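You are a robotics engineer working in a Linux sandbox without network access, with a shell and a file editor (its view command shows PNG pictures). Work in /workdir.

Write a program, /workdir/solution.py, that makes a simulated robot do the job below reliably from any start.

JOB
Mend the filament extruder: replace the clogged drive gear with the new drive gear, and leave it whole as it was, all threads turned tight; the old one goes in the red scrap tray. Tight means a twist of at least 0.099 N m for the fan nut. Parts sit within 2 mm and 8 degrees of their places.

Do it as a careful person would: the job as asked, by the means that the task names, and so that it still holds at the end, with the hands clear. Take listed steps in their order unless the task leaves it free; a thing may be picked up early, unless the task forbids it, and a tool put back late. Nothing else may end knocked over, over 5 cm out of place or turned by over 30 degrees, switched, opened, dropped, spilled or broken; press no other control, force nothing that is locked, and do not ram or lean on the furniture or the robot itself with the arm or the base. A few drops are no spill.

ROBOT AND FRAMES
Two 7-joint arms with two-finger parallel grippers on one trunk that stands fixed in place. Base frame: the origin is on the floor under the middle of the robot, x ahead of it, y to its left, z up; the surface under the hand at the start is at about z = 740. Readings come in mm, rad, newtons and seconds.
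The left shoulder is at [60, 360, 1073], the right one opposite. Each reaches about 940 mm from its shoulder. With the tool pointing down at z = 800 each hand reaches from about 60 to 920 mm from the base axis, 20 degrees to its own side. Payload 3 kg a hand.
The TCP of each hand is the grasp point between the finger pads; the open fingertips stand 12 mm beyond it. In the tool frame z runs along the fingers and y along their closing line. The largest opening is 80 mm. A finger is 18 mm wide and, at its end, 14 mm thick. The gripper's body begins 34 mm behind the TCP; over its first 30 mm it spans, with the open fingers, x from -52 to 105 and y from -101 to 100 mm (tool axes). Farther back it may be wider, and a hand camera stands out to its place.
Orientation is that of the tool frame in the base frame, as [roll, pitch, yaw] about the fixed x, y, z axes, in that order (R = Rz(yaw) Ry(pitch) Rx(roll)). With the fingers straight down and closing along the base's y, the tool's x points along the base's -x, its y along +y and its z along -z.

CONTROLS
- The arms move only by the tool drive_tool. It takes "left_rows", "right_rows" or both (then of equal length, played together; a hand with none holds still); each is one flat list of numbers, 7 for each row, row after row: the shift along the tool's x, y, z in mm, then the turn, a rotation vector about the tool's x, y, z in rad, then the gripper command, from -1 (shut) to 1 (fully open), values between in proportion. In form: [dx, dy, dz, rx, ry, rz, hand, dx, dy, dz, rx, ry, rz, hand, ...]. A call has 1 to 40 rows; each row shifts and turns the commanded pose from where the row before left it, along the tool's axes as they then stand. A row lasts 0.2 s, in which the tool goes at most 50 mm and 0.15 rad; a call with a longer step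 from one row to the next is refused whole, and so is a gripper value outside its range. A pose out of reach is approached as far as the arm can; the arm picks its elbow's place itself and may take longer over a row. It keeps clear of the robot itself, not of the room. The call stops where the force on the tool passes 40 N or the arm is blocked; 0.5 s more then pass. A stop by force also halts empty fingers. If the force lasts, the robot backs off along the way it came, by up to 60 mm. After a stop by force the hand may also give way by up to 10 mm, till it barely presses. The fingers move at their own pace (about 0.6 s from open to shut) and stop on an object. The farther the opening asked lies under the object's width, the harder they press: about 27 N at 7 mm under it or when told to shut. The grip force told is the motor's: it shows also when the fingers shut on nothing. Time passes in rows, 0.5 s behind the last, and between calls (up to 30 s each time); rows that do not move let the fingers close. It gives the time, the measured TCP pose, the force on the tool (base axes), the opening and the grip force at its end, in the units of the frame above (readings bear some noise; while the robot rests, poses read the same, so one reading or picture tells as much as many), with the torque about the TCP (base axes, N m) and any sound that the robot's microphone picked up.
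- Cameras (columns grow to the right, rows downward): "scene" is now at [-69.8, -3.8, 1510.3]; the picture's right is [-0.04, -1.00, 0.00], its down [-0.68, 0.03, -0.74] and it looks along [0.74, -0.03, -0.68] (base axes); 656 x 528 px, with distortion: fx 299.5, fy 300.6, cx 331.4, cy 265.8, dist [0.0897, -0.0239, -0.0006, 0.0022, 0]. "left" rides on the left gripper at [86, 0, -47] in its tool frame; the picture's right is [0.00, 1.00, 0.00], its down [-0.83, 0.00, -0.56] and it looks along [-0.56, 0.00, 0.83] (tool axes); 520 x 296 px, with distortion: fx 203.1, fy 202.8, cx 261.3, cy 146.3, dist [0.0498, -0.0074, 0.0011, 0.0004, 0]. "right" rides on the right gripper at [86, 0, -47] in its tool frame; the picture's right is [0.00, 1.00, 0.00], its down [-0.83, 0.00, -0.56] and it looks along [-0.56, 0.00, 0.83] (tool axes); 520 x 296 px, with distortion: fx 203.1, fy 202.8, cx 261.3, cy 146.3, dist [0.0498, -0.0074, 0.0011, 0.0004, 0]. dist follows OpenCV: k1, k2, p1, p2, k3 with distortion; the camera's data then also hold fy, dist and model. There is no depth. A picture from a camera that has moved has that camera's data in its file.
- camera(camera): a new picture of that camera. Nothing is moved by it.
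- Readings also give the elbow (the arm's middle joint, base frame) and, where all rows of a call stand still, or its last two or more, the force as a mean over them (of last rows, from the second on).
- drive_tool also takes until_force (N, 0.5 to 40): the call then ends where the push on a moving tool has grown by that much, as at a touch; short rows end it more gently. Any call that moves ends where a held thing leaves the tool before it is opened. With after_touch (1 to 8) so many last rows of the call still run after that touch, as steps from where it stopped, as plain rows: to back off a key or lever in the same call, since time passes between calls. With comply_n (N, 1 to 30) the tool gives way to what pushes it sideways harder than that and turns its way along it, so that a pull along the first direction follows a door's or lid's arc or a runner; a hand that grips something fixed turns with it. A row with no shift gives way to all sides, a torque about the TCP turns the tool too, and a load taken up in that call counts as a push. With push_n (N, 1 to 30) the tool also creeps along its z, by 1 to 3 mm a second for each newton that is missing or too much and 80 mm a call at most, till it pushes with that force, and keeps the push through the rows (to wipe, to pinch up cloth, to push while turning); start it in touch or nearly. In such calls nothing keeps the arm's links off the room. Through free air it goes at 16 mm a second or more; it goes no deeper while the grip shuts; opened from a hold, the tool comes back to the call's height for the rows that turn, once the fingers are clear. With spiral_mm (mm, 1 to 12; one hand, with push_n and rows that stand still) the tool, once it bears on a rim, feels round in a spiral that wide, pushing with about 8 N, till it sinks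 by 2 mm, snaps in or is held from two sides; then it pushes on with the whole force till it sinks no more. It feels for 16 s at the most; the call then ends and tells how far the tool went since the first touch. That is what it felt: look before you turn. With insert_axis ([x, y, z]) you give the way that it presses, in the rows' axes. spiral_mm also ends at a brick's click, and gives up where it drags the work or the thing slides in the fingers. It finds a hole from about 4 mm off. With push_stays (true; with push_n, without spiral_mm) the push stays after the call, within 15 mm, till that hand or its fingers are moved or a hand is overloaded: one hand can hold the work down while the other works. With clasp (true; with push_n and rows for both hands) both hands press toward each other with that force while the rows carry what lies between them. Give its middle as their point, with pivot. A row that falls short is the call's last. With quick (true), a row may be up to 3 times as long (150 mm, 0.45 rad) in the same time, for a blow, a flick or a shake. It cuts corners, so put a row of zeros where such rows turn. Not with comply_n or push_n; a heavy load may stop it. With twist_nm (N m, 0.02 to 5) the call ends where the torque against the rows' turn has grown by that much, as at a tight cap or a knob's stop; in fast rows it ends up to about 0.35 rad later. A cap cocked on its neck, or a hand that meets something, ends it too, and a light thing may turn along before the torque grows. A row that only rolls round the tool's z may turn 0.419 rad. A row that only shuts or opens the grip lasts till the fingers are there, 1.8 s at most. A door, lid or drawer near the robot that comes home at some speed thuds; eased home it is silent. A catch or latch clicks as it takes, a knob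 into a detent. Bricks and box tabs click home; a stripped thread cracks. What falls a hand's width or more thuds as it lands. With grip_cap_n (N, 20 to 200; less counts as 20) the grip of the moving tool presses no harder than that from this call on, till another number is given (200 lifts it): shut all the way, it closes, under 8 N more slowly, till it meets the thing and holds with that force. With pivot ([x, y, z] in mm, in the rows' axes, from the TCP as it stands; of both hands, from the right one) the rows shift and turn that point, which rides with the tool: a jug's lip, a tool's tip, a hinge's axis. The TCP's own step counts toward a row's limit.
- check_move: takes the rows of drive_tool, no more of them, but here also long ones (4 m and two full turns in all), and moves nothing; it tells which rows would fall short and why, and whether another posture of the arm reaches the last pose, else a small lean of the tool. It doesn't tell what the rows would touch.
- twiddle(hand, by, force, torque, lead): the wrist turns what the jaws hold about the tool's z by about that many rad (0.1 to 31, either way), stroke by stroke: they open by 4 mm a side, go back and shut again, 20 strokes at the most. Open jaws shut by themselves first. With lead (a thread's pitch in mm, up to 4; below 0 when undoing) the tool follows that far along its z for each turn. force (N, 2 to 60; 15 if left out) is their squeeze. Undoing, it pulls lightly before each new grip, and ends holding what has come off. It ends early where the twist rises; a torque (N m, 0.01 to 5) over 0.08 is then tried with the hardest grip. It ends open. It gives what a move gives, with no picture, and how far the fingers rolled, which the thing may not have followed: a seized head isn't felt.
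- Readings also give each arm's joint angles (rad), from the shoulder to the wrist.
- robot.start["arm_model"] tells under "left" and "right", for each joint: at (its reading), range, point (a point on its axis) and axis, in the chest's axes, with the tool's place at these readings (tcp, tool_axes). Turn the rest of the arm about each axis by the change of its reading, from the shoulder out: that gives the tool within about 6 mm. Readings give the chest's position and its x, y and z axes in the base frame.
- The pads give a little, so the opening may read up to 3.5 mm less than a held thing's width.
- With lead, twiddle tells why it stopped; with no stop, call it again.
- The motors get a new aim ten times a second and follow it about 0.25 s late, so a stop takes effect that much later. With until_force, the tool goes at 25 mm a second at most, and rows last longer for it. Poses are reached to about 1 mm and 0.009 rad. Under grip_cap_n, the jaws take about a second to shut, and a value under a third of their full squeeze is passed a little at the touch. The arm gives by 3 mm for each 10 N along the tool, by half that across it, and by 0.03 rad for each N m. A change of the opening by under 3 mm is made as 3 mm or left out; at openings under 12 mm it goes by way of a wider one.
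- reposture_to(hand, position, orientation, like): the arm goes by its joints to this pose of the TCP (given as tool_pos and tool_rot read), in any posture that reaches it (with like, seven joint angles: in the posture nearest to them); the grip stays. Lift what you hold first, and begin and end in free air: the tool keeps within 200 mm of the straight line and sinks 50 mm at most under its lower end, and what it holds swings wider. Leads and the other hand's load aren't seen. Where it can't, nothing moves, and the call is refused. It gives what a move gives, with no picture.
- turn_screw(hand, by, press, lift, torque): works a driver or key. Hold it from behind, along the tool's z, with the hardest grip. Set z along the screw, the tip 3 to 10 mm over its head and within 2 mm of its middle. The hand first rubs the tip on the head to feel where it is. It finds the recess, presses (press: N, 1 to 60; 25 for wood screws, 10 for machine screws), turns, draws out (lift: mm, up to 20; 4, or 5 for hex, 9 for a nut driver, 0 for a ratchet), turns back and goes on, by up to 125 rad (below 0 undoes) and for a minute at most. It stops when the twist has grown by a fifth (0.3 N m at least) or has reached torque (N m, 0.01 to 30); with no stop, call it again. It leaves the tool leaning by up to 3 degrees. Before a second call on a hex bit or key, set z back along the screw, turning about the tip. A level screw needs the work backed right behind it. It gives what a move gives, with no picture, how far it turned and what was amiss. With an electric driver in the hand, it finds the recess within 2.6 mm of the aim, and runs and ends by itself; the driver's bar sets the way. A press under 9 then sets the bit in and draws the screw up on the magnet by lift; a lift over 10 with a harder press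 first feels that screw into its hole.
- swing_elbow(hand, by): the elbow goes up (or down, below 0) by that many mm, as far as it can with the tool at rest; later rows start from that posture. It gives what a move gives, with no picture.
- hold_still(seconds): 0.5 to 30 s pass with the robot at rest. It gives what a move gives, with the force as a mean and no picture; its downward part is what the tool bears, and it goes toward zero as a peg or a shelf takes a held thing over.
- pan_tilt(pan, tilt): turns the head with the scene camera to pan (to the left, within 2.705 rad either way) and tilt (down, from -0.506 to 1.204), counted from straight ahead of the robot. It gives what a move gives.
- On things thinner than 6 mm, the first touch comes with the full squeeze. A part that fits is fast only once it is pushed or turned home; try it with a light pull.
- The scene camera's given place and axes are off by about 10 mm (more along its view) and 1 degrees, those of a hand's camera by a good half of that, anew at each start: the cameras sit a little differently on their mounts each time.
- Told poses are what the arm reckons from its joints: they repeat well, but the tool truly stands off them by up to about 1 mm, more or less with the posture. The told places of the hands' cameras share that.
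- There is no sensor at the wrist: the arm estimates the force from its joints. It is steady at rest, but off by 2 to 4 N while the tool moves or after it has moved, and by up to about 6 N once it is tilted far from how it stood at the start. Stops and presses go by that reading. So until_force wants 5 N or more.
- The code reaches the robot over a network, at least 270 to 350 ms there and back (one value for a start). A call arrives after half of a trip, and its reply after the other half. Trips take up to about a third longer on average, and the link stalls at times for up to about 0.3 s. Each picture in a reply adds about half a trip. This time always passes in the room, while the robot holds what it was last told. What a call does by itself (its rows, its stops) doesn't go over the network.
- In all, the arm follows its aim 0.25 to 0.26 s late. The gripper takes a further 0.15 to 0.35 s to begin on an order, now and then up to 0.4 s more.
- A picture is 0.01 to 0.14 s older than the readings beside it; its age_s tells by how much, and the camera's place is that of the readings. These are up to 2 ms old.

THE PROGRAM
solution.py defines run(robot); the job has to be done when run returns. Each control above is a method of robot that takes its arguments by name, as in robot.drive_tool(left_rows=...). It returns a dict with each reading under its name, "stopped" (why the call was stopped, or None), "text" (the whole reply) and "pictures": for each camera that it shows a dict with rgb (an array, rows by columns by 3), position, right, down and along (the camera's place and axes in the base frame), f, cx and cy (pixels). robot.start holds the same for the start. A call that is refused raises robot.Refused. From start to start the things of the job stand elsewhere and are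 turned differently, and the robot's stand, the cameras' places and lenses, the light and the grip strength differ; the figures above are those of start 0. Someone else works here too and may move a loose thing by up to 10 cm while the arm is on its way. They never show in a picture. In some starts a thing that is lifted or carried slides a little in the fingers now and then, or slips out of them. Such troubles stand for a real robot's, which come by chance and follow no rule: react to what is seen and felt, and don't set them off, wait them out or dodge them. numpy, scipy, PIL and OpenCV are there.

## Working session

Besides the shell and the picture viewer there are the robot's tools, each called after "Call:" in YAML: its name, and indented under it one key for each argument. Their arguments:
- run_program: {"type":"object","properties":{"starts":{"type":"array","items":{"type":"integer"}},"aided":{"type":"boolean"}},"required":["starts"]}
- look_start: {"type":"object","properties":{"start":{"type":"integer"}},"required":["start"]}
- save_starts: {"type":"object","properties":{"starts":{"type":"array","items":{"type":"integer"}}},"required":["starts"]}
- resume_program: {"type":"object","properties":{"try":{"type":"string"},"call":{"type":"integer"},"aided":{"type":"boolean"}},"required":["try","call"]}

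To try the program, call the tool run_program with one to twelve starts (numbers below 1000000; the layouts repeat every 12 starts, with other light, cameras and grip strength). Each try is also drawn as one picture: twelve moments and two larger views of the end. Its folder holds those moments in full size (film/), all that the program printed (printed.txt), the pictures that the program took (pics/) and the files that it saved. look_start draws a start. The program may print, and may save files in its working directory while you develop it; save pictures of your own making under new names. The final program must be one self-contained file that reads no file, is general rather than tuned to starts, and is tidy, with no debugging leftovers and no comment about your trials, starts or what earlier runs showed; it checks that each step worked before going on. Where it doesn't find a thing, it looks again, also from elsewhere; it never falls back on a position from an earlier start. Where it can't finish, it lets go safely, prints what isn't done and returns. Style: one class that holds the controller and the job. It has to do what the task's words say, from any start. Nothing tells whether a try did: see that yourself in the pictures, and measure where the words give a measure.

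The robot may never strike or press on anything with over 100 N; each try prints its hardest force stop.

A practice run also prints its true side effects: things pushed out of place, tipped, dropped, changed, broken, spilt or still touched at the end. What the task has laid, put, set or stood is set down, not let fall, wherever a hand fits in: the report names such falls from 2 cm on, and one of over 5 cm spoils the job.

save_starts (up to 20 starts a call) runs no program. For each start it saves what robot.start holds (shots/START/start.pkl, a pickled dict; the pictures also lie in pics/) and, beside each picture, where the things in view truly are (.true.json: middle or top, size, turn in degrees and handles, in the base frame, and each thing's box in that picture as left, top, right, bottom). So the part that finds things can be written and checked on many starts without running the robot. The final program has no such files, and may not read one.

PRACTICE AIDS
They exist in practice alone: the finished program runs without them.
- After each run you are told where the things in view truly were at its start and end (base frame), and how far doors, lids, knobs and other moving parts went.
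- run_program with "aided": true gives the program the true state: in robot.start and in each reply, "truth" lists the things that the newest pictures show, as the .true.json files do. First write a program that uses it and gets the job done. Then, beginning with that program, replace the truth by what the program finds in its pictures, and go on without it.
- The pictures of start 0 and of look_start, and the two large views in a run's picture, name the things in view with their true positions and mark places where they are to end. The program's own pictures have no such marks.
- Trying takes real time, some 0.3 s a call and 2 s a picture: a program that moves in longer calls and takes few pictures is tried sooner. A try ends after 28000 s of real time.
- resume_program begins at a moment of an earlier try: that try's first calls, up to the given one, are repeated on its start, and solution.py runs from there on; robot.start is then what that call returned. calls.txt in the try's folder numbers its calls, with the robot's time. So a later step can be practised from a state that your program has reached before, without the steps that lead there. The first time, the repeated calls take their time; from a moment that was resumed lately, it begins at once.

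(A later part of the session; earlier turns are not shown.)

View /workdir/runs/025_start207/film.png

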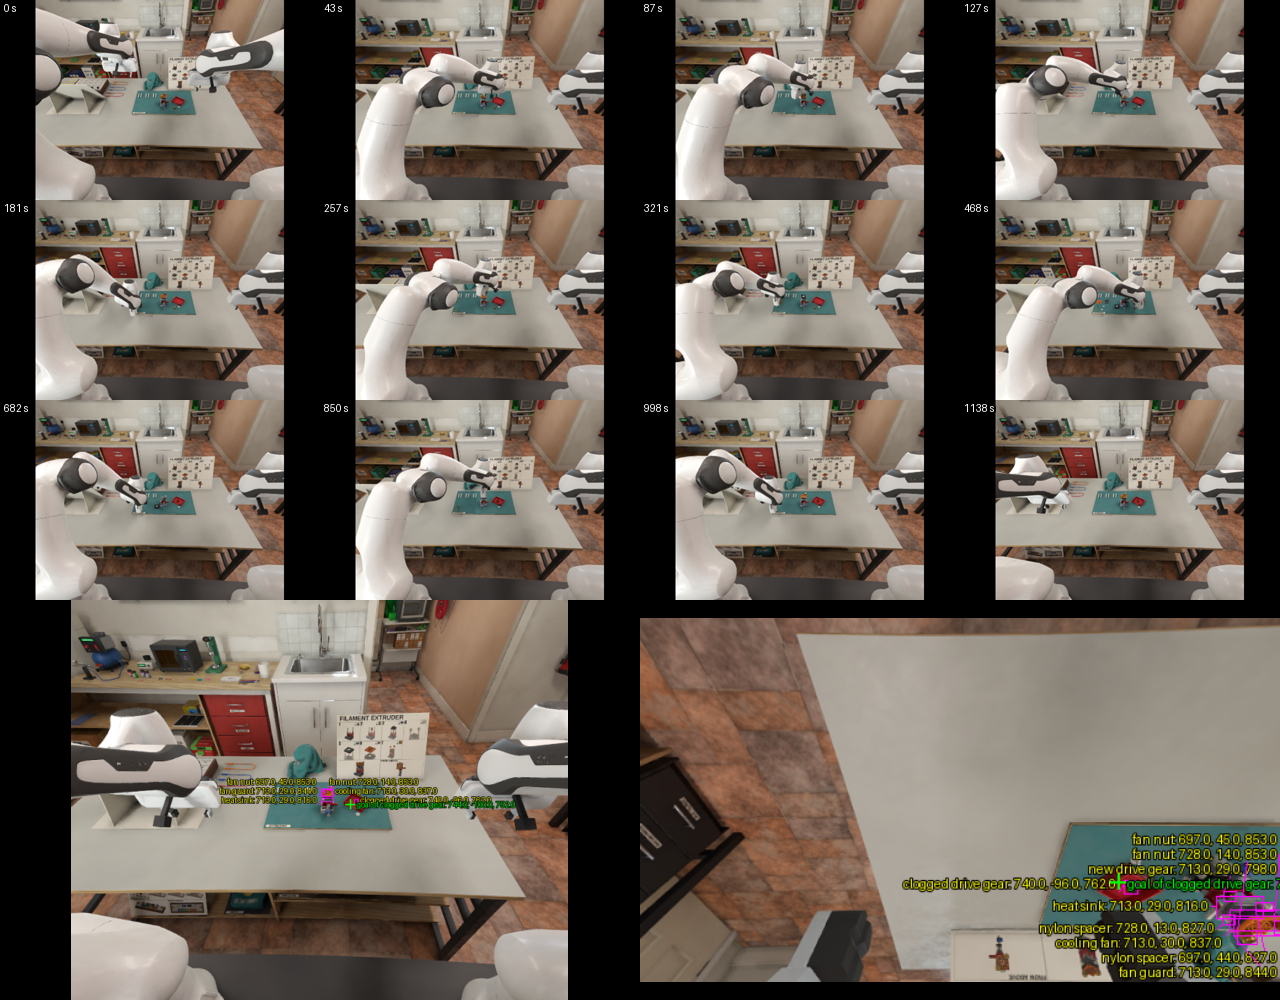

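```bash
cd /workdir; cat dev/zoom.py; cat dev/picl.py; ls runs/025_start203/pics | tail -6; ls runs/025_start208/pics | tail -6; ls runs/025_start207/pics | tail -4; cat runs/025_start203/pics/$(ls runs/025_start203/pics | grep json | tail -1) | head -c 900
```

```text
import sys,cv2,numpy as np,os
x0,x1,y0,y1,sc,cols=map(int,sys.argv[1:7]); ims=[]
for n in sys.argv[7:]:
    im=cv2.resize(cv2.imread(n+'.png')[y0:y1,x0:x1],None,fx=sc,fy=sc,interpolation=cv2.INTER_CUBIC); cv2.putText(im,n[-12:],(5,18),0,0.6,(0,255,255),2); ims.append(im)
ims+=[ims[0]*0]*(-len(ims)%cols)
if os.path.exists('/tmp/a.png'): os.remove('/tmp/a.png')
cv2.imwrite('/tmp/a.png',np.vstack([np.hstack(ims[i:i+cols]) for i in range(0,len(ims),cols)]))
import sys,json,glob
d=sys.argv[1]; lo,hi=int(sys.argv[2]),int(sys.argv[3]); T={int(l.split()[0]):l.split()[1] for l in open(d+'/calls.txt')}
for f in sorted(glob.glob(d+'/pics/*.json')):
    n=int(f.split('/')[-1][:3])
    if lo<=n<=hi: j=json.load(open(f)); print(f.split('/')[-1][:-5],T.get(n-1),[round(x) for x in j['position']],end=' | ')
print()
464_left.json
464_left.png
466_left.json
466_left.png
523_left.json
523_left.png
494_left.json
494_left.png
496_left.json
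496_left.png
552_left.json
552_left.png
538_left.json
538_left.png
593_left.json
593_left.png
{"position": [638.4, 183.1, 956.5], "right": [-0.1859, 0.9825, 0.0023], "down": [0.8149, 0.153, 0.5591], "along": [0.549, 0.1058, -0.8291], "f": 203.1, "cx": 261.3, "cy": 146.3, "fy": 202.8, "dist": [0.0498, -0.0074, 0.0011, 0.0004, 0], "model": "radial", "age_s": 0.052}
```

```bash
cd /workdir/runs; L=""; for s in 200 201 202 203 204 205 206 207 208 209 210 211; do f=$(ls 025_start$s/pics/*_left.png | sort | tail -1); cp $f /tmp/end_$s.png; L="$L /tmp/end_$s"; done; python ../dev/zoom.py 190 330 90 270 2 6 $L; cp /tmp/a.png /tmp/ends.png; python ../dev/picl.py 025_start203 0 600 | fold -w 220 | head -40
```

```text
000_left None [354, 330, 1104] | 000_right None [488, -70, 1164] | 000_scene None [-67, 2, 1515] | 004_left 9.4 [611, 177, 1010] | 006_left 13.5 [615, 279, 1008] | 009_left 22.2 [615, 78, 1010] | 011_left 27.0 [646, 111,
 945] | 014_left 32.2 [613, 207, 945] | 016_left 37.2 [703, 270, 945] | 019_left 48.0 [782, 190, 944] | 022_left 52.4 [593, 120, 931] | 024_left 56.9 [695, 86, 881] | 027_left 64.6 [636, -26, 881] | 029_left 74.3 [592, 1
19, 930] | 032_left 77.8 [617, 138, 848] | 034_left 80.0 [575, 52, 848] | 037_left 86.2 [780, 166, 938] | 101_left 211.0 [635, 485, 835] | 107_left 224.8 [635, 487, 839] | 109_left 227.5 [810, 134, 938] | 168_left 335.0 
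[685, 485, 833] | 174_left 343.8 [685, 485, 838] | 176_left 347.2 [715, 265, 932] | 179_left 351.5 [716, 265, 902] | 184_left 360.0 [744, 484, 833] | 189_left 367.6 [745, 486, 839] | 191_left 369.5 [714, 265, 923] | 194_
left 377.1 [716, 265, 893] | 199_left 383.6 [636, 425, 833] | 204_left 391.0 [635, 425, 838] | 206_left 393.1 [700, 280, 921] | 210_left 400.4 [700, 280, 883] | 214_left 405.4 [696, 436, 834] | 219_left 412.5 [695, 436, 
839] | 222_left 420.5 [730, 250, 921] | 225_left 422.9 [731, 249, 882] | 229_left 429.5 [736, 425, 834] | 234_left 436.4 [735, 425, 840] | 237_left 440.2 [714, 266, 921] | 240_left 445.9 [716, 265, 872] | 244_left 451.2 
[696, 376, 833] | 249_left 458.8 [696, 374, 838] | 252_left 463.8 [654, 241, 902] | 255_left 467.5 [655, 240, 864] | 259_left 473.8 [744, 65, 878] | 261_left 475.7 [744, 64, 854] | 266_left 485.4 [744, 64, 860] | 269_lef
t 492.8 [638, 158, 850] | 272_left 496.4 [638, 158, 819] | 276_left 504.1 [655, 241, 938] | 278_left 505.8 [655, 240, 885] | 287_left 518.3 [700, 238, 922] | 289_left 522.3 [697, 375, 837] | 292_left 525.8 [696, 374, 808
] | 296_left 533.1 [715, 264, 926] | 298_left 534.8 [716, 265, 920] | 307_left 550.6 [716, 240, 921] | 309_left 552.6 [737, 426, 839] | 312_left 556.5 [735, 426, 808] | 316_left 563.6 [731, 248, 928] | 318_left 565.3 [73
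1, 249, 919] | 327_left 580.2 [731, 225, 930] | 329_left 583.5 [696, 435, 838] | 332_left 587.4 [695, 435, 809] | 337_left 594.8 [699, 280, 929] | 339_left 598.2 [700, 280, 920] | 347_left 610.3 [700, 257, 929] | 349_lef
t 612.2 [636, 424, 838] | 352_left 622.0 [636, 424, 808] | 357_left 627.2 [714, 265, 927] | 359_left 632.0 [717, 265, 920] | 367_left 649.3 [716, 240, 940] | 369_left 652.1 [747, 486, 838] | 372_left 657.8 [746, 486, 808
] | 376_left 667.7 [715, 264, 926] | 379_left 674.0 [715, 265, 918] | 387_left 691.8 [714, 241, 945] | 389_left 696.1 [687, 485, 838] | 392_left 702.5 [685, 485, 809] | 396_left 711.4 [711, 79, 928] | 399_left 728.0 [715
, 79, 919] | 455_left 835.2 [669, 156, 956] | 457_left 839.8 [636, 486, 840] | 460_left 845.8 [636, 488, 809] | 464_left 866.4 [684, 110, 929] | 466_left 868.5 [685, 109, 921] | 523_left None [638, 183, 956] | 
```

View /tmp/ends.png

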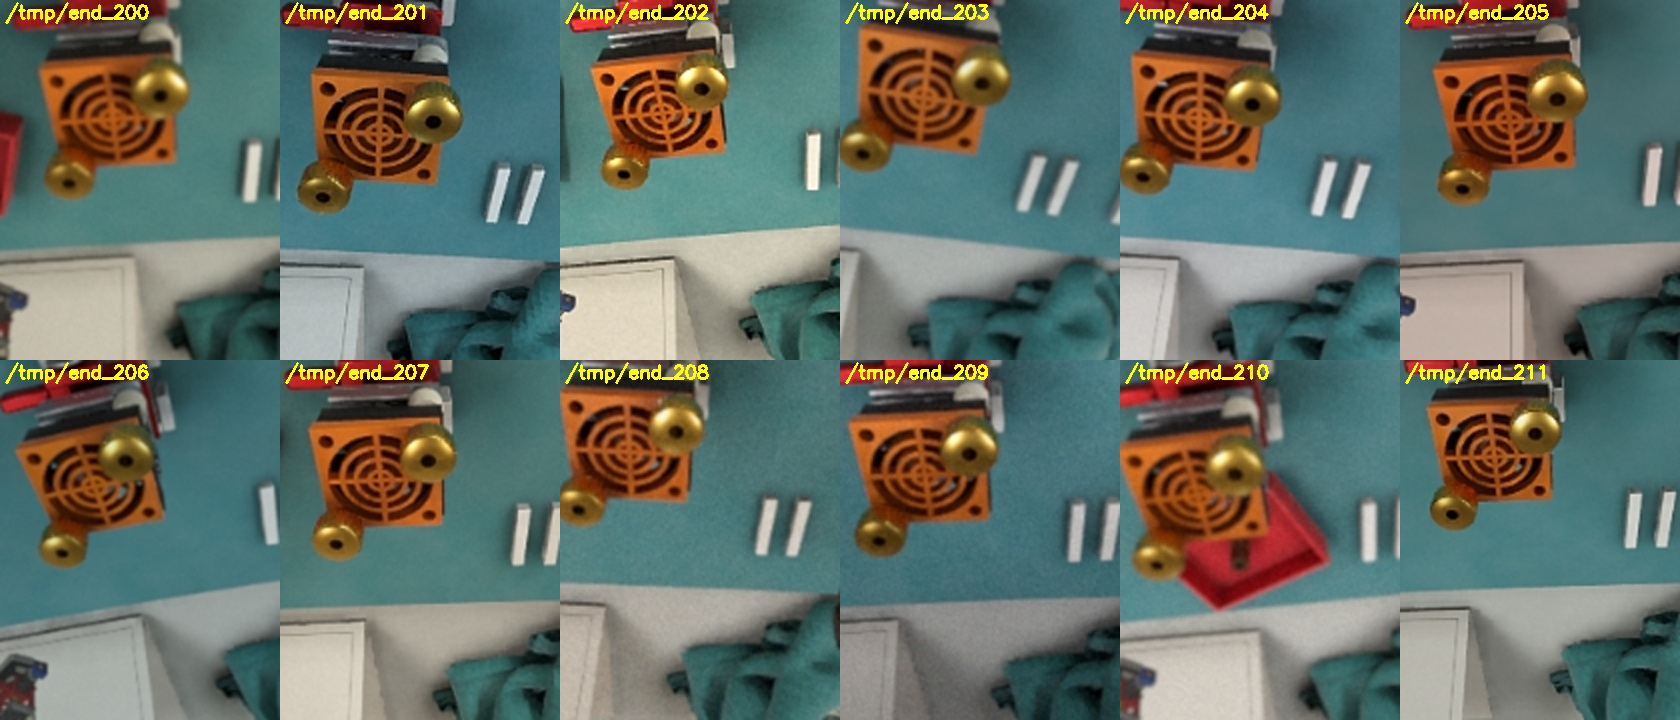

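```bash
cd /workdir/runs; python ../dev/picl.py 025_start208 230 420 | fold -w 220; python ../dev/picl.py 025_start207 180 460 | fold -w 220
```

```text
230_left 445.5 [683, 376, 835] | 235_left 452.4 [683, 376, 838] | 238_left 459.7 [663, 216, 922] | 241_left 462.8 [664, 216, 872] | 245_left 469.6 [644, 326, 834] | 251_left 479.4 [644, 327, 839] | 253_left 484.9 [604, 1
90, 903] | 256_left 489.7 [603, 190, 864] | 260_left 530.2 [663, 9, 878] | 262_left 533.6 [664, 8, 854] | 268_left 546.9 [663, 8, 858] | 270_left 550.0 [566, 73, 849] | 273_left 556.9 [564, 73, 820] | 277_left 596.9 [604
, 192, 938] | 279_left 599.0 [602, 190, 885] | 288_left 611.5 [649, 188, 922] | 290_left 616.6 [644, 326, 838] | 293_left 621.9 [520, 240, 930] | 296_left 628.4 [678, 267, 861] | 298_left 630.5 [613, 153, 861] | 301_left
 634.5 [685, 274, 839] | 307_left 643.8 [610, 161, 834] | 313_left 655.3 [520, 241, 930] | 315_left 659.5 [598, 303, 861] | 318_left 663.3 [576, 198, 859] | 321_left 667.5 [677, 319, 838] | 324_left 672.6 [678, 318, 808]
 | 328_left 679.0 [664, 214, 927] | 330_left 682.1 [663, 215, 918] | 338_left 694.0 [664, 191, 922] | 341_left 701.2 [684, 375, 837] | 344_left 703.5 [684, 376, 808] | 348_left 710.9 [678, 201, 927] | 350_left 713.8 [680
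, 200, 919] | 358_left 726.3 [681, 175, 930] | 360_left 732.3 [644, 385, 838] | 364_left 736.1 [645, 384, 810] | 368_left 742.8 [647, 229, 928] | 370_left 746.1 [648, 230, 920] | 378_left 758.6 [649, 207, 928] | 380_left
 765.3 [584, 375, 839] | 383_left 768.7 [584, 374, 808] | 388_left 779.8 [664, 216, 927] | 390_left 782.5 [664, 216, 920] | 398_left 799.0 [664, 191, 939] | 400_left 803.5 [694, 436, 839] | 403_left 810.3 [692, 436, 808]
 | 407_left 818.6 [662, 216, 928] | 409_left 823.2 [664, 214, 919] | 418_left 843.4 [664, 191, 944] | 420_left 847.9 [636, 436, 840] | 
181_left 383.7 [713, 114, 902] | 185_left 391.1 [743, 334, 832] | 191_left 400.5 [742, 334, 838] | 193_left 402.5 [712, 115, 922] | 196_left 410.2 [714, 114, 892] | 204_left 421.4 [555, 100, 930] | 206_left 425.1 [649, 1
59, 867] | 208_left 427.2 [629, 29, 889] | 211_left 433.6 [698, 130, 920] | 214_left 438.5 [698, 130, 882] | 218_left 444.5 [642, 294, 834] | 223_left 451.9 [643, 294, 838] | 226_left 457.7 [727, 99, 921] | 229_left 461.
5 [729, 99, 882] | 233_left 467.5 [685, 284, 834] | 238_left 473.4 [683, 284, 838] | 241_left 478.7 [713, 115, 921] | 244_left 482.8 [714, 114, 872] | 248_left 489.6 [744, 264, 833] | 253_left 498.7 [744, 264, 838] | 256
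_left 502.3 [652, 88, 903] | 259_left 507.9 [653, 89, 864] | 263_left 515.0 [674, -33, 862] | 265_left 518.8 [668, -29, 836] | 270_left 558.9 [667, -27, 842] | 272_left 561.9 [630, 14, 850] | 276_left 571.0 [630, 14, 819
] | 280_left 576.9 [653, 90, 938] | 282_left 581.1 [653, 90, 886] | 291_left 625.1 [698, 89, 921] | 293_left 626.9 [744, 264, 838] | 296_left 633.5 [743, 263, 809] | 303_left 644.6 [604, 102, 930] | 305_left 648.0 [696, 
183, 860] | 308_left 652.1 [658, 82, 860] | 311_left 657.6 [729, 212, 840] | 320_left 670.3 [613, 153, 930] | 322_left 674.7 [707, 215, 860] | 324_left 678.0 [675, 112, 860] | 327_left 681.9 [661, 152, 839] | 330_left 68
7.2 [661, 152, 809] | 334_left 693.5 [714, 116, 928] | 336_left 696.4 [714, 114, 919] | 344_left 708.9 [714, 91, 921] | 346_left 716.3 [684, 284, 838] | 350_left 721.2 [684, 284, 809] | 354_left 729.7 [728, 100, 929] | 3
56_left 734.1 [728, 99, 920] | 364_left 765.8 [729, 75, 930] | 366_left 769.0 [646, 293, 837] | 369_left 774.8 [644, 295, 808] | 374_left 806.9 [696, 133, 927] | 376_left 808.9 [698, 132, 920] | 384_left 819.9 [698, 105,
 929] | 386_left 823.5 [683, 192, 823] | 392_left 832.2 [591, 90, 816] | 399_left 844.4 [510, 190, 932] | 401_left 848.8 [597, 254, 859] | 403_left 850.5 [567, 151, 861] | 406_left 855.4 [664, 268, 839] | 409_left 860.2 
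[666, 268, 808] | 416_left 870.3 [546, 118, 930] | 418_left 873.8 [617, 216, 860] | 420_left 880.0 [580, 115, 860] | 423_left 883.2 [678, 233, 838] | 426_left 889.5 [678, 232, 809] | 430_left 896.8 [712, 116, 928] | 432_
left 901.2 [713, 115, 920] | 440_left 917.2 [714, 90, 940] | 442_left 919.8 [742, 335, 837] | 445_left 927.8 [743, 335, 809] | 449_left 935.3 [711, 116, 928] | 452_left 941.5 [714, 115, 920] | 460_left 960.1 [713, 91, 94
4] | 
```

```bash
cd /workdir/runs; A=025_start203/pics; B=025_start208/pics; C=025_start207/pics; python ../dev/zoom.py 190 330 80 220 3 4 $A/287_left $A/347_left $B/288_left $B/378_left $B/238_left $B/338_left $B/251_left $B/321_left $C/193_left $C/440_left $C/406_left $C/423_left
```

```text
(no output)
```

View /tmp/a.png

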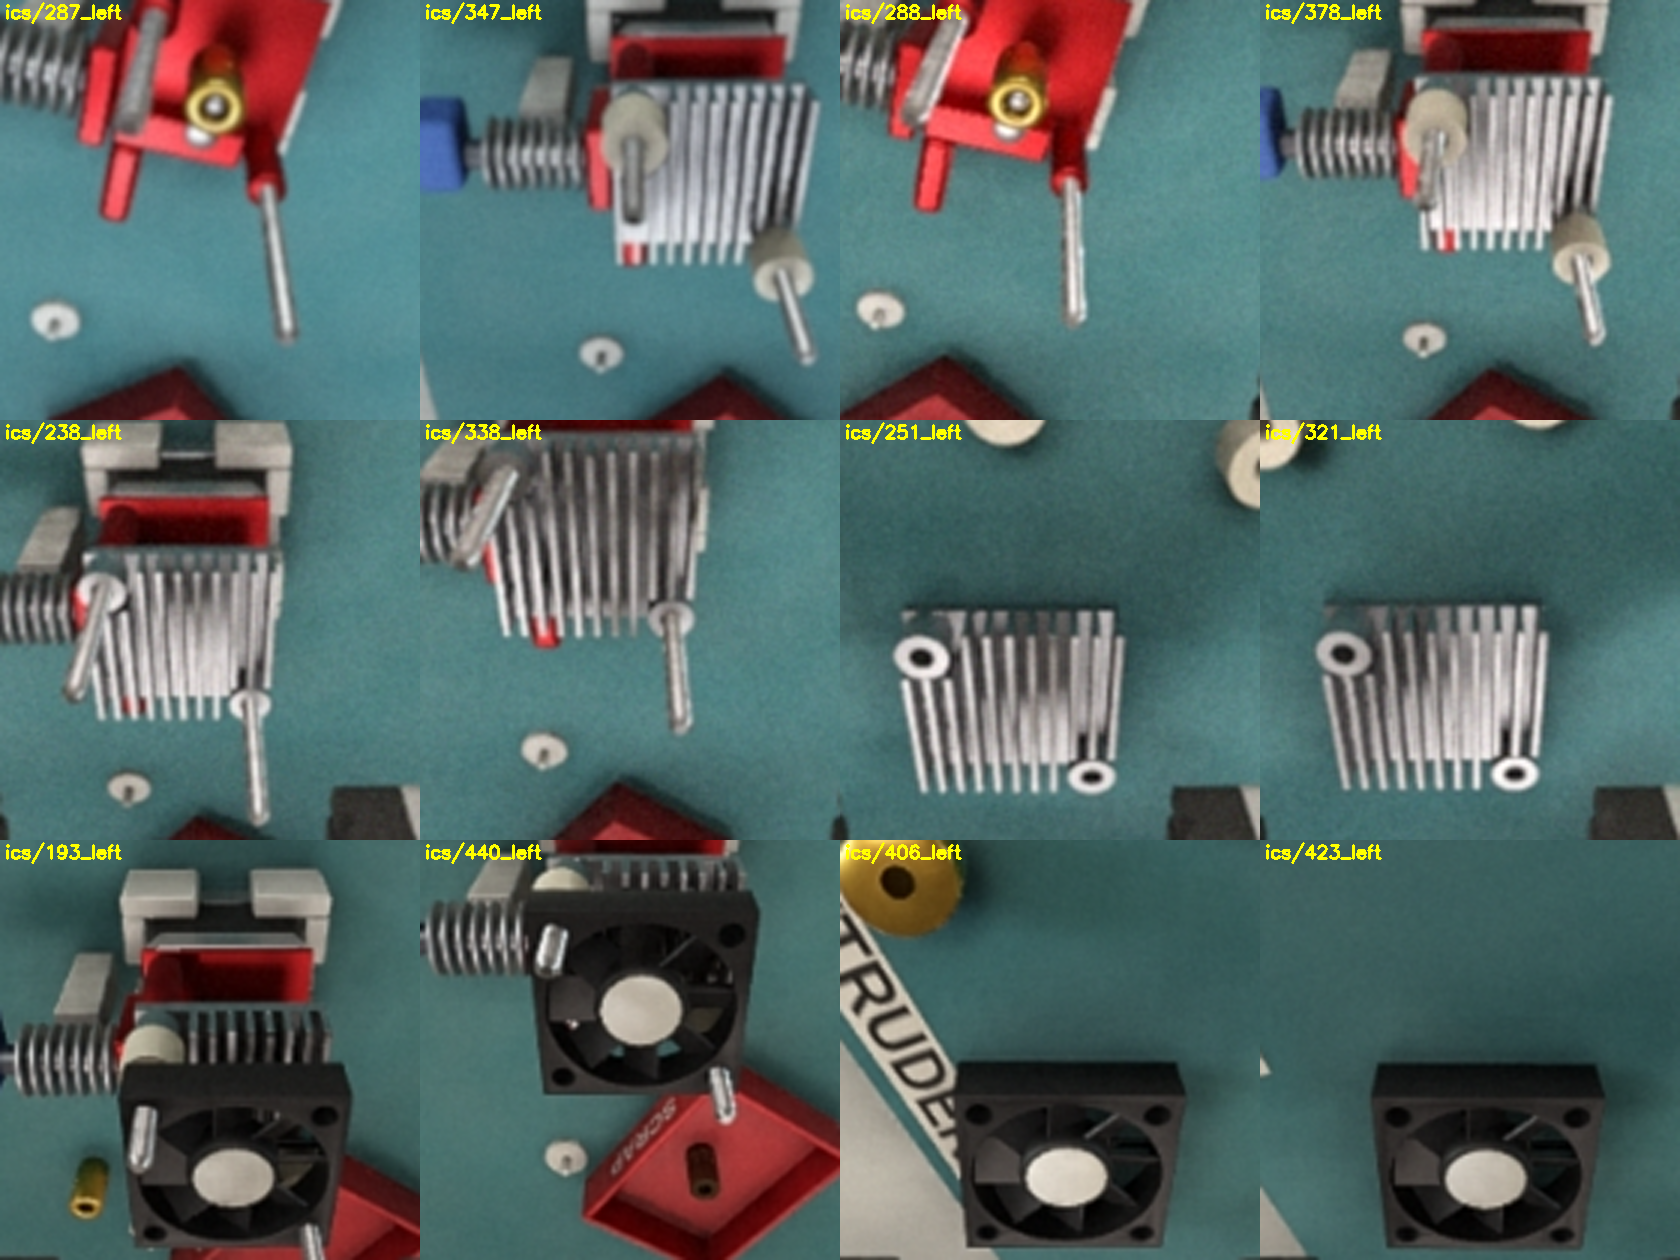

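```bash
cd /workdir; grep -h -A4 -i "twiddle" runs/024_start66/log.txt | cut -c1-330 | tail -12; echo; grep -h -i "twiddle" runs/024_start*/log.txt | grep -o -i "twist[^|]*" | cut -c1-140 | sort | uniq -c | sort -rn | head; echo; for s in 200 201 202 203 204 205 206 207 208 209 210 211; do echo -n "$s:$(grep -c twiddle runs/025_start$s/calls.txt) "; cmp -s solution.py runs/025_start$s/solution.py || echo DIFFERS; done; echo; diff <(sed -n '/def screw_down/,/does not get tight/p' solution.py) <(sed -n '/def screw_down/,/does not get tight/p' runs/024_start66/solution.py) && echo "same tightening code"; grep -n -E "open\(|truth|pickle|imwrite|np\.load|^class |aided|TODO" solution.py; grep -n "#" solution.py | grep -v -- "-----"
```

```text
200:2 201:2 202:2 203:2 204:2 205:2 206:2 207:2 208:2 209:2 210:2 211:2 
same tightening code
652:class Mender:
514:# The fingers centre a part along the tool's y; along x, the camera's line of sight, its place is less sure.
632:    # Fingers that shut askew on a thing turn it, so those grips are a last resort.
874:        # The free half of the mat is on the left, so the left hand is the better worker.
886:        # A shot is taken either from beside the station or from over it, with the wrist at some angle.
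921:        # A spacer cannot hang on its stud, and the heat sink's fins can mimic one that does.
1055:        # At the gear, the hand fits between the studs in two ways only.
```

```bash
cd /workdir; cat dev/probe.py | head -70; grep -n -B2 -A6 "screw_down " runs/024_start66/log.txt | cut -c1-260 | tail -24
```

```text
# ======== development probe (not part of the final program) ========
import pickle as _pk, traceback as _tb, time as _tm, os as _os
np.set_printoptions(precision=2, suppress=True, linewidth=200)
_LOG = open('log.txt', 'w')
_print = print
def _log(*a):
    _LOG.write(' '.join(str(x) for x in a) + '\n'); _LOG.flush()
def print(*a):
    _print(*a); _log('PRINT', *a)

class _Proxy:
    def __init__(s, robot):
        s._r = robot; s.start = globals().get('_START') or robot.start; s.Refused = robot.Refused; s.n = 0; s.truth = robot.start.get('truth') or []; s.t = 0
        s.f = open('replies.pkl', 'wb'); _pk.dump(('start', {}, {**robot.start, **s.start}), s.f)
    def __getattr__(s, name):
        def call(**kw):
            s.n += 1
            try: r = getattr(s._r, name)(**kw)
            except s.Refused as e:
                _log(s.n, 'REFUSED', name, e); raise
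            _pk.dump((name, kw, r), s.f); s.f.flush()
            if name == 'camera': s.truth = r.get('truth') or []
            elif 'time' in r:
                h = kw.get('hand') or ('left' if 'left_rows' in kw else 'right'); s.t = r['time']
                fr = [f.name for f in _tb.extract_stack()[:-1] if f.name not in ('call', 'play', 'follow', 'run', 'attempt', '<module>', 'w')][-3:]
                extra = [l for l in r['text'].split('\n') if not l.startswith(('time', 'left_', 'right_', 'chest', 'head', 'left joints', 'right joints', 'stops so'))]
                _log(' ', s.n, 't%.0f' % r['time'], '.'.join(fr), h[0], r[h + '_tool_pos'], 'F', r[h + '_contact_force'], 'g', r[h + '_finger_gap'], r[h + '_grip_force'], 'q7', r[h + '_joint angles'][6], ('>> ' + ' | '.join(extra)) if extra else '')
            return r
        return call

_NAMES = {'fan nut': 'nut', 'fan guard': 'guard', 'fan': 'cooling', 'spacer': 'spacer', 'heat sink': 'sink', 'clogged gear': 'clog', 'new gear': 'new', 'scrap tray': 'scrap tray'}
_last = {}
_refine = refine
def refine(views, thing, *a, **k):
    f = _refine(views, thing, *a, **k); _last.setdefault('fits', []).append(f); return f

def _state(m):
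    strip = lambda t: t and Record(pos=t.pos, rot=t.rot)
    return dict(frame=strip(m.frame), station=strip(m.station), grip=m.grip if m.held and m.grip is not m.held.grip else None, arm=m.arms.index(m.arm), worker=m.arms.index(m.worker), held=[i for i, p in enumerate(m.parts) if p is m.held],
                arms=[dict(opening=a.opening, error=a.error, calibrated=a.calibrated) for a in m.arms],
                parts=[{**{k: v for k, v in vars(p).items() if k in ('seated', 'last', 'tight')}, 'at': strip(p.at)} for p in m.parts])
def _restore(m, s):
    m.frame = placed(s['frame'].pos, s['frame'].rot); m.arm = m.arms[s['arm']]; m.worker = m.arms[s['worker']]; m.held = m.parts[s['held'][0]] if s['held'] else None
    for a, d in zip(m.arms, s['arms']): vars(a).update(d); a.calibrated = d.get('calibrated', bool(d.get('station')))
    st = s.get('station') or s['arms'][s['arm']]['station'] or s['frame']; m.station = placed(st.pos, st.rot)
    m.aim = m.station; m.gap = m.held and m.held.width - 1; m.grip = s.get('grip') or (m.held and m.held.grip)
    for p, d in zip(m.parts, s['parts']): vars(p).update(d); p.at = d['at'] and placed(d['at'].pos, d['at'].rot, p.solid)

class _Dev(Mender):
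    def true(s, part, pos):
        T = [t for t in s.robot.truth if _NAMES[part.name] in t['name'] and 'centre' in t]
        if not T: return ''
        t = min(T, key=lambda t: norm(np.subtract(t['centre'], pos)))
        return 'TRUE d %s yaw %s tilt %s z %s' % ((np.subtract(t['centre'], pos)).round(1), t.get('yaw'), t.get('tilt'), t.get('foot_top_z'))
    def intool(s, part, before):
        T = [t for t in s.robot.truth if _NAMES[part.name] in t['name'] and 'centre' in t]; tool = told_tool(s.readings, s.arm)
        if not T: return ''
        t = min(T, key=lambda t: norm(t['centre'] - tool.pos))
        return 'TRUE shift %s tilt %s' % ((within(tool, placed(t['centre'])).pos - spread(before, UP * part.height / 2)).round(1), t.get('tilt'))
    def centre(s, part, f): return carried(s.frame, placed(spread(f, UP * part.height / 2))).pos
    def show(s, tag, part, f, view):
        _log('    %s %s' % (tag, part.name), 'pos', f.pos, 'axis', f.rot[:, 2], 'yaw %.2f' % np.arctan2(f.rot[1, 0], f.rot[0, 0]), 'score %.2f' % f.score, 'n', f.count, 'tint %.2f' % tint_of(f, part.tint), s.true(part, s.centre(part, f)))
    def snap(s):
        _pk.dump((s.robot.n + 1, _state(s)), s.sf); s.sf.flush()
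        return super().snap()
    def look(s):
        _last['fits'] = []; v = super().look(); f = _last['fits'][0]; s.view = v
        _log('   ', s.robot.n, 'look', f.pos, turn_of(f.rot) * 1e3, 'score %.2f' % f.score, 'n', f.count); return v
870-  717 t1605 put_on.screw_down.set_fingers l [730.8, 15.4, 862.9] F [-2.2, -1.5, 0.3] g 25.0 0.0 q7 -3.047 
871-  718 t1609 put_on.screw_down.roll l [730.6, 15.3, 862.1] F [-0.1, 0.4, -0.9] g 25.0 0.0 q7 1.492 
872:  719 t1620 put_on.put_on.screw_down l [730.4, 15.4, 862.4] F [-0.1, 0.9, -1.5] g 25.0 0.0 q7 1.37 >> fingers rolled: 0.035 | strokes: 2 | stopped: the twist at the wrist rose to the torque asked for
873-  720 t1621 screw_down.stroke.set_fingers l [730.4, 15.3, 862.4] F [-0.2, 0.8, -1.4] g 25.0 0.1 q7 1.37 
874-  721 t1622 screw_down.stroke.roll l [730.6, 14.8, 862.3] F [-1.8, -0.8, -0.1] g 25.0 0.1 q7 1.803 
875-  722 t1624 screw_down.stroke.go l [730.7, 15.2, 862.4] F [-1.6, -0.8, -0.2] g 25.0 0.0 q7 1.798 
876-  723 t1625 stroke.grasp.set_fingers l [730.1, 14.9, 862.4] F [-1.4, -1.7, 0.4] g 15.1 27.1 q7 1.796 
877-  724 t1627 screw_down.stroke.roll l [730.5, 14.5, 862.4] F [-1.1, -3.3, 0.0] g 15.2 27.0 q7 0.382 
878-  725 t1628 put_on.screw_down.set_fingers l [730.8, 15.0, 862.3] F [-1.9, -0.6, -0.9] g 25.1 0.0 q7 0.386 
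--
940-  782 t1743 put_on.screw_down.set_fingers l [699.2, 45.0, 862.4] F [-1.2, 1.4, -0.6] g 24.8 0.0 q7 -2.972 
941-  783 t1746 put_on.screw_down.roll l [699.7, 45.0, 862.5] F [-1.9, 0.0, 0.7] g 24.8 0.1 q7 1.419 
942:  784 t1758 put_on.put_on.screw_down l [698.9, 44.7, 862.7] F [-1.4, 0.0, 0.8] g 25.0 0.0 q7 1.339 >> fingers rolled: 0.035 | strokes: 2 | stopped: the twist at the wrist rose to the torque asked for
943-  785 t1759 screw_down.stroke.set_fingers l [698.9, 44.7, 862.7] F [-1.5, 0.0, 0.7] g 25.0 0.1 q7 1.339 
944-  786 t1760 screw_down.stroke.roll l [698.9, 44.8, 863.1] F [-1.2, -0.7, -1.6] g 25.0 0.0 q7 1.789 
945-  787 t1762 screw_down.stroke.go l [699.0, 45.0, 861.7] F [-0.9, -0.1, -1.3] g 25.0 0.1 q7 1.785 
946-  788 t1763 stroke.grasp.set_fingers l [698.8, 45.0, 861.8] F [-2.0, -0.4, -1.3] g 15.1 26.9 q7 1.785 
947-  789 t1765 screw_down.stroke.roll l [698.8, 45.1, 861.2] F [0.0, -0.7, 0.3] g 15.2 27.1 q7 0.391 
948-  790 t1766 put_on.screw_down.set_fingers l [698.8, 45.1, 861.2] F [-0.6, 0.2, -0.2] g 25.1 0.1 q7 0.389 
```

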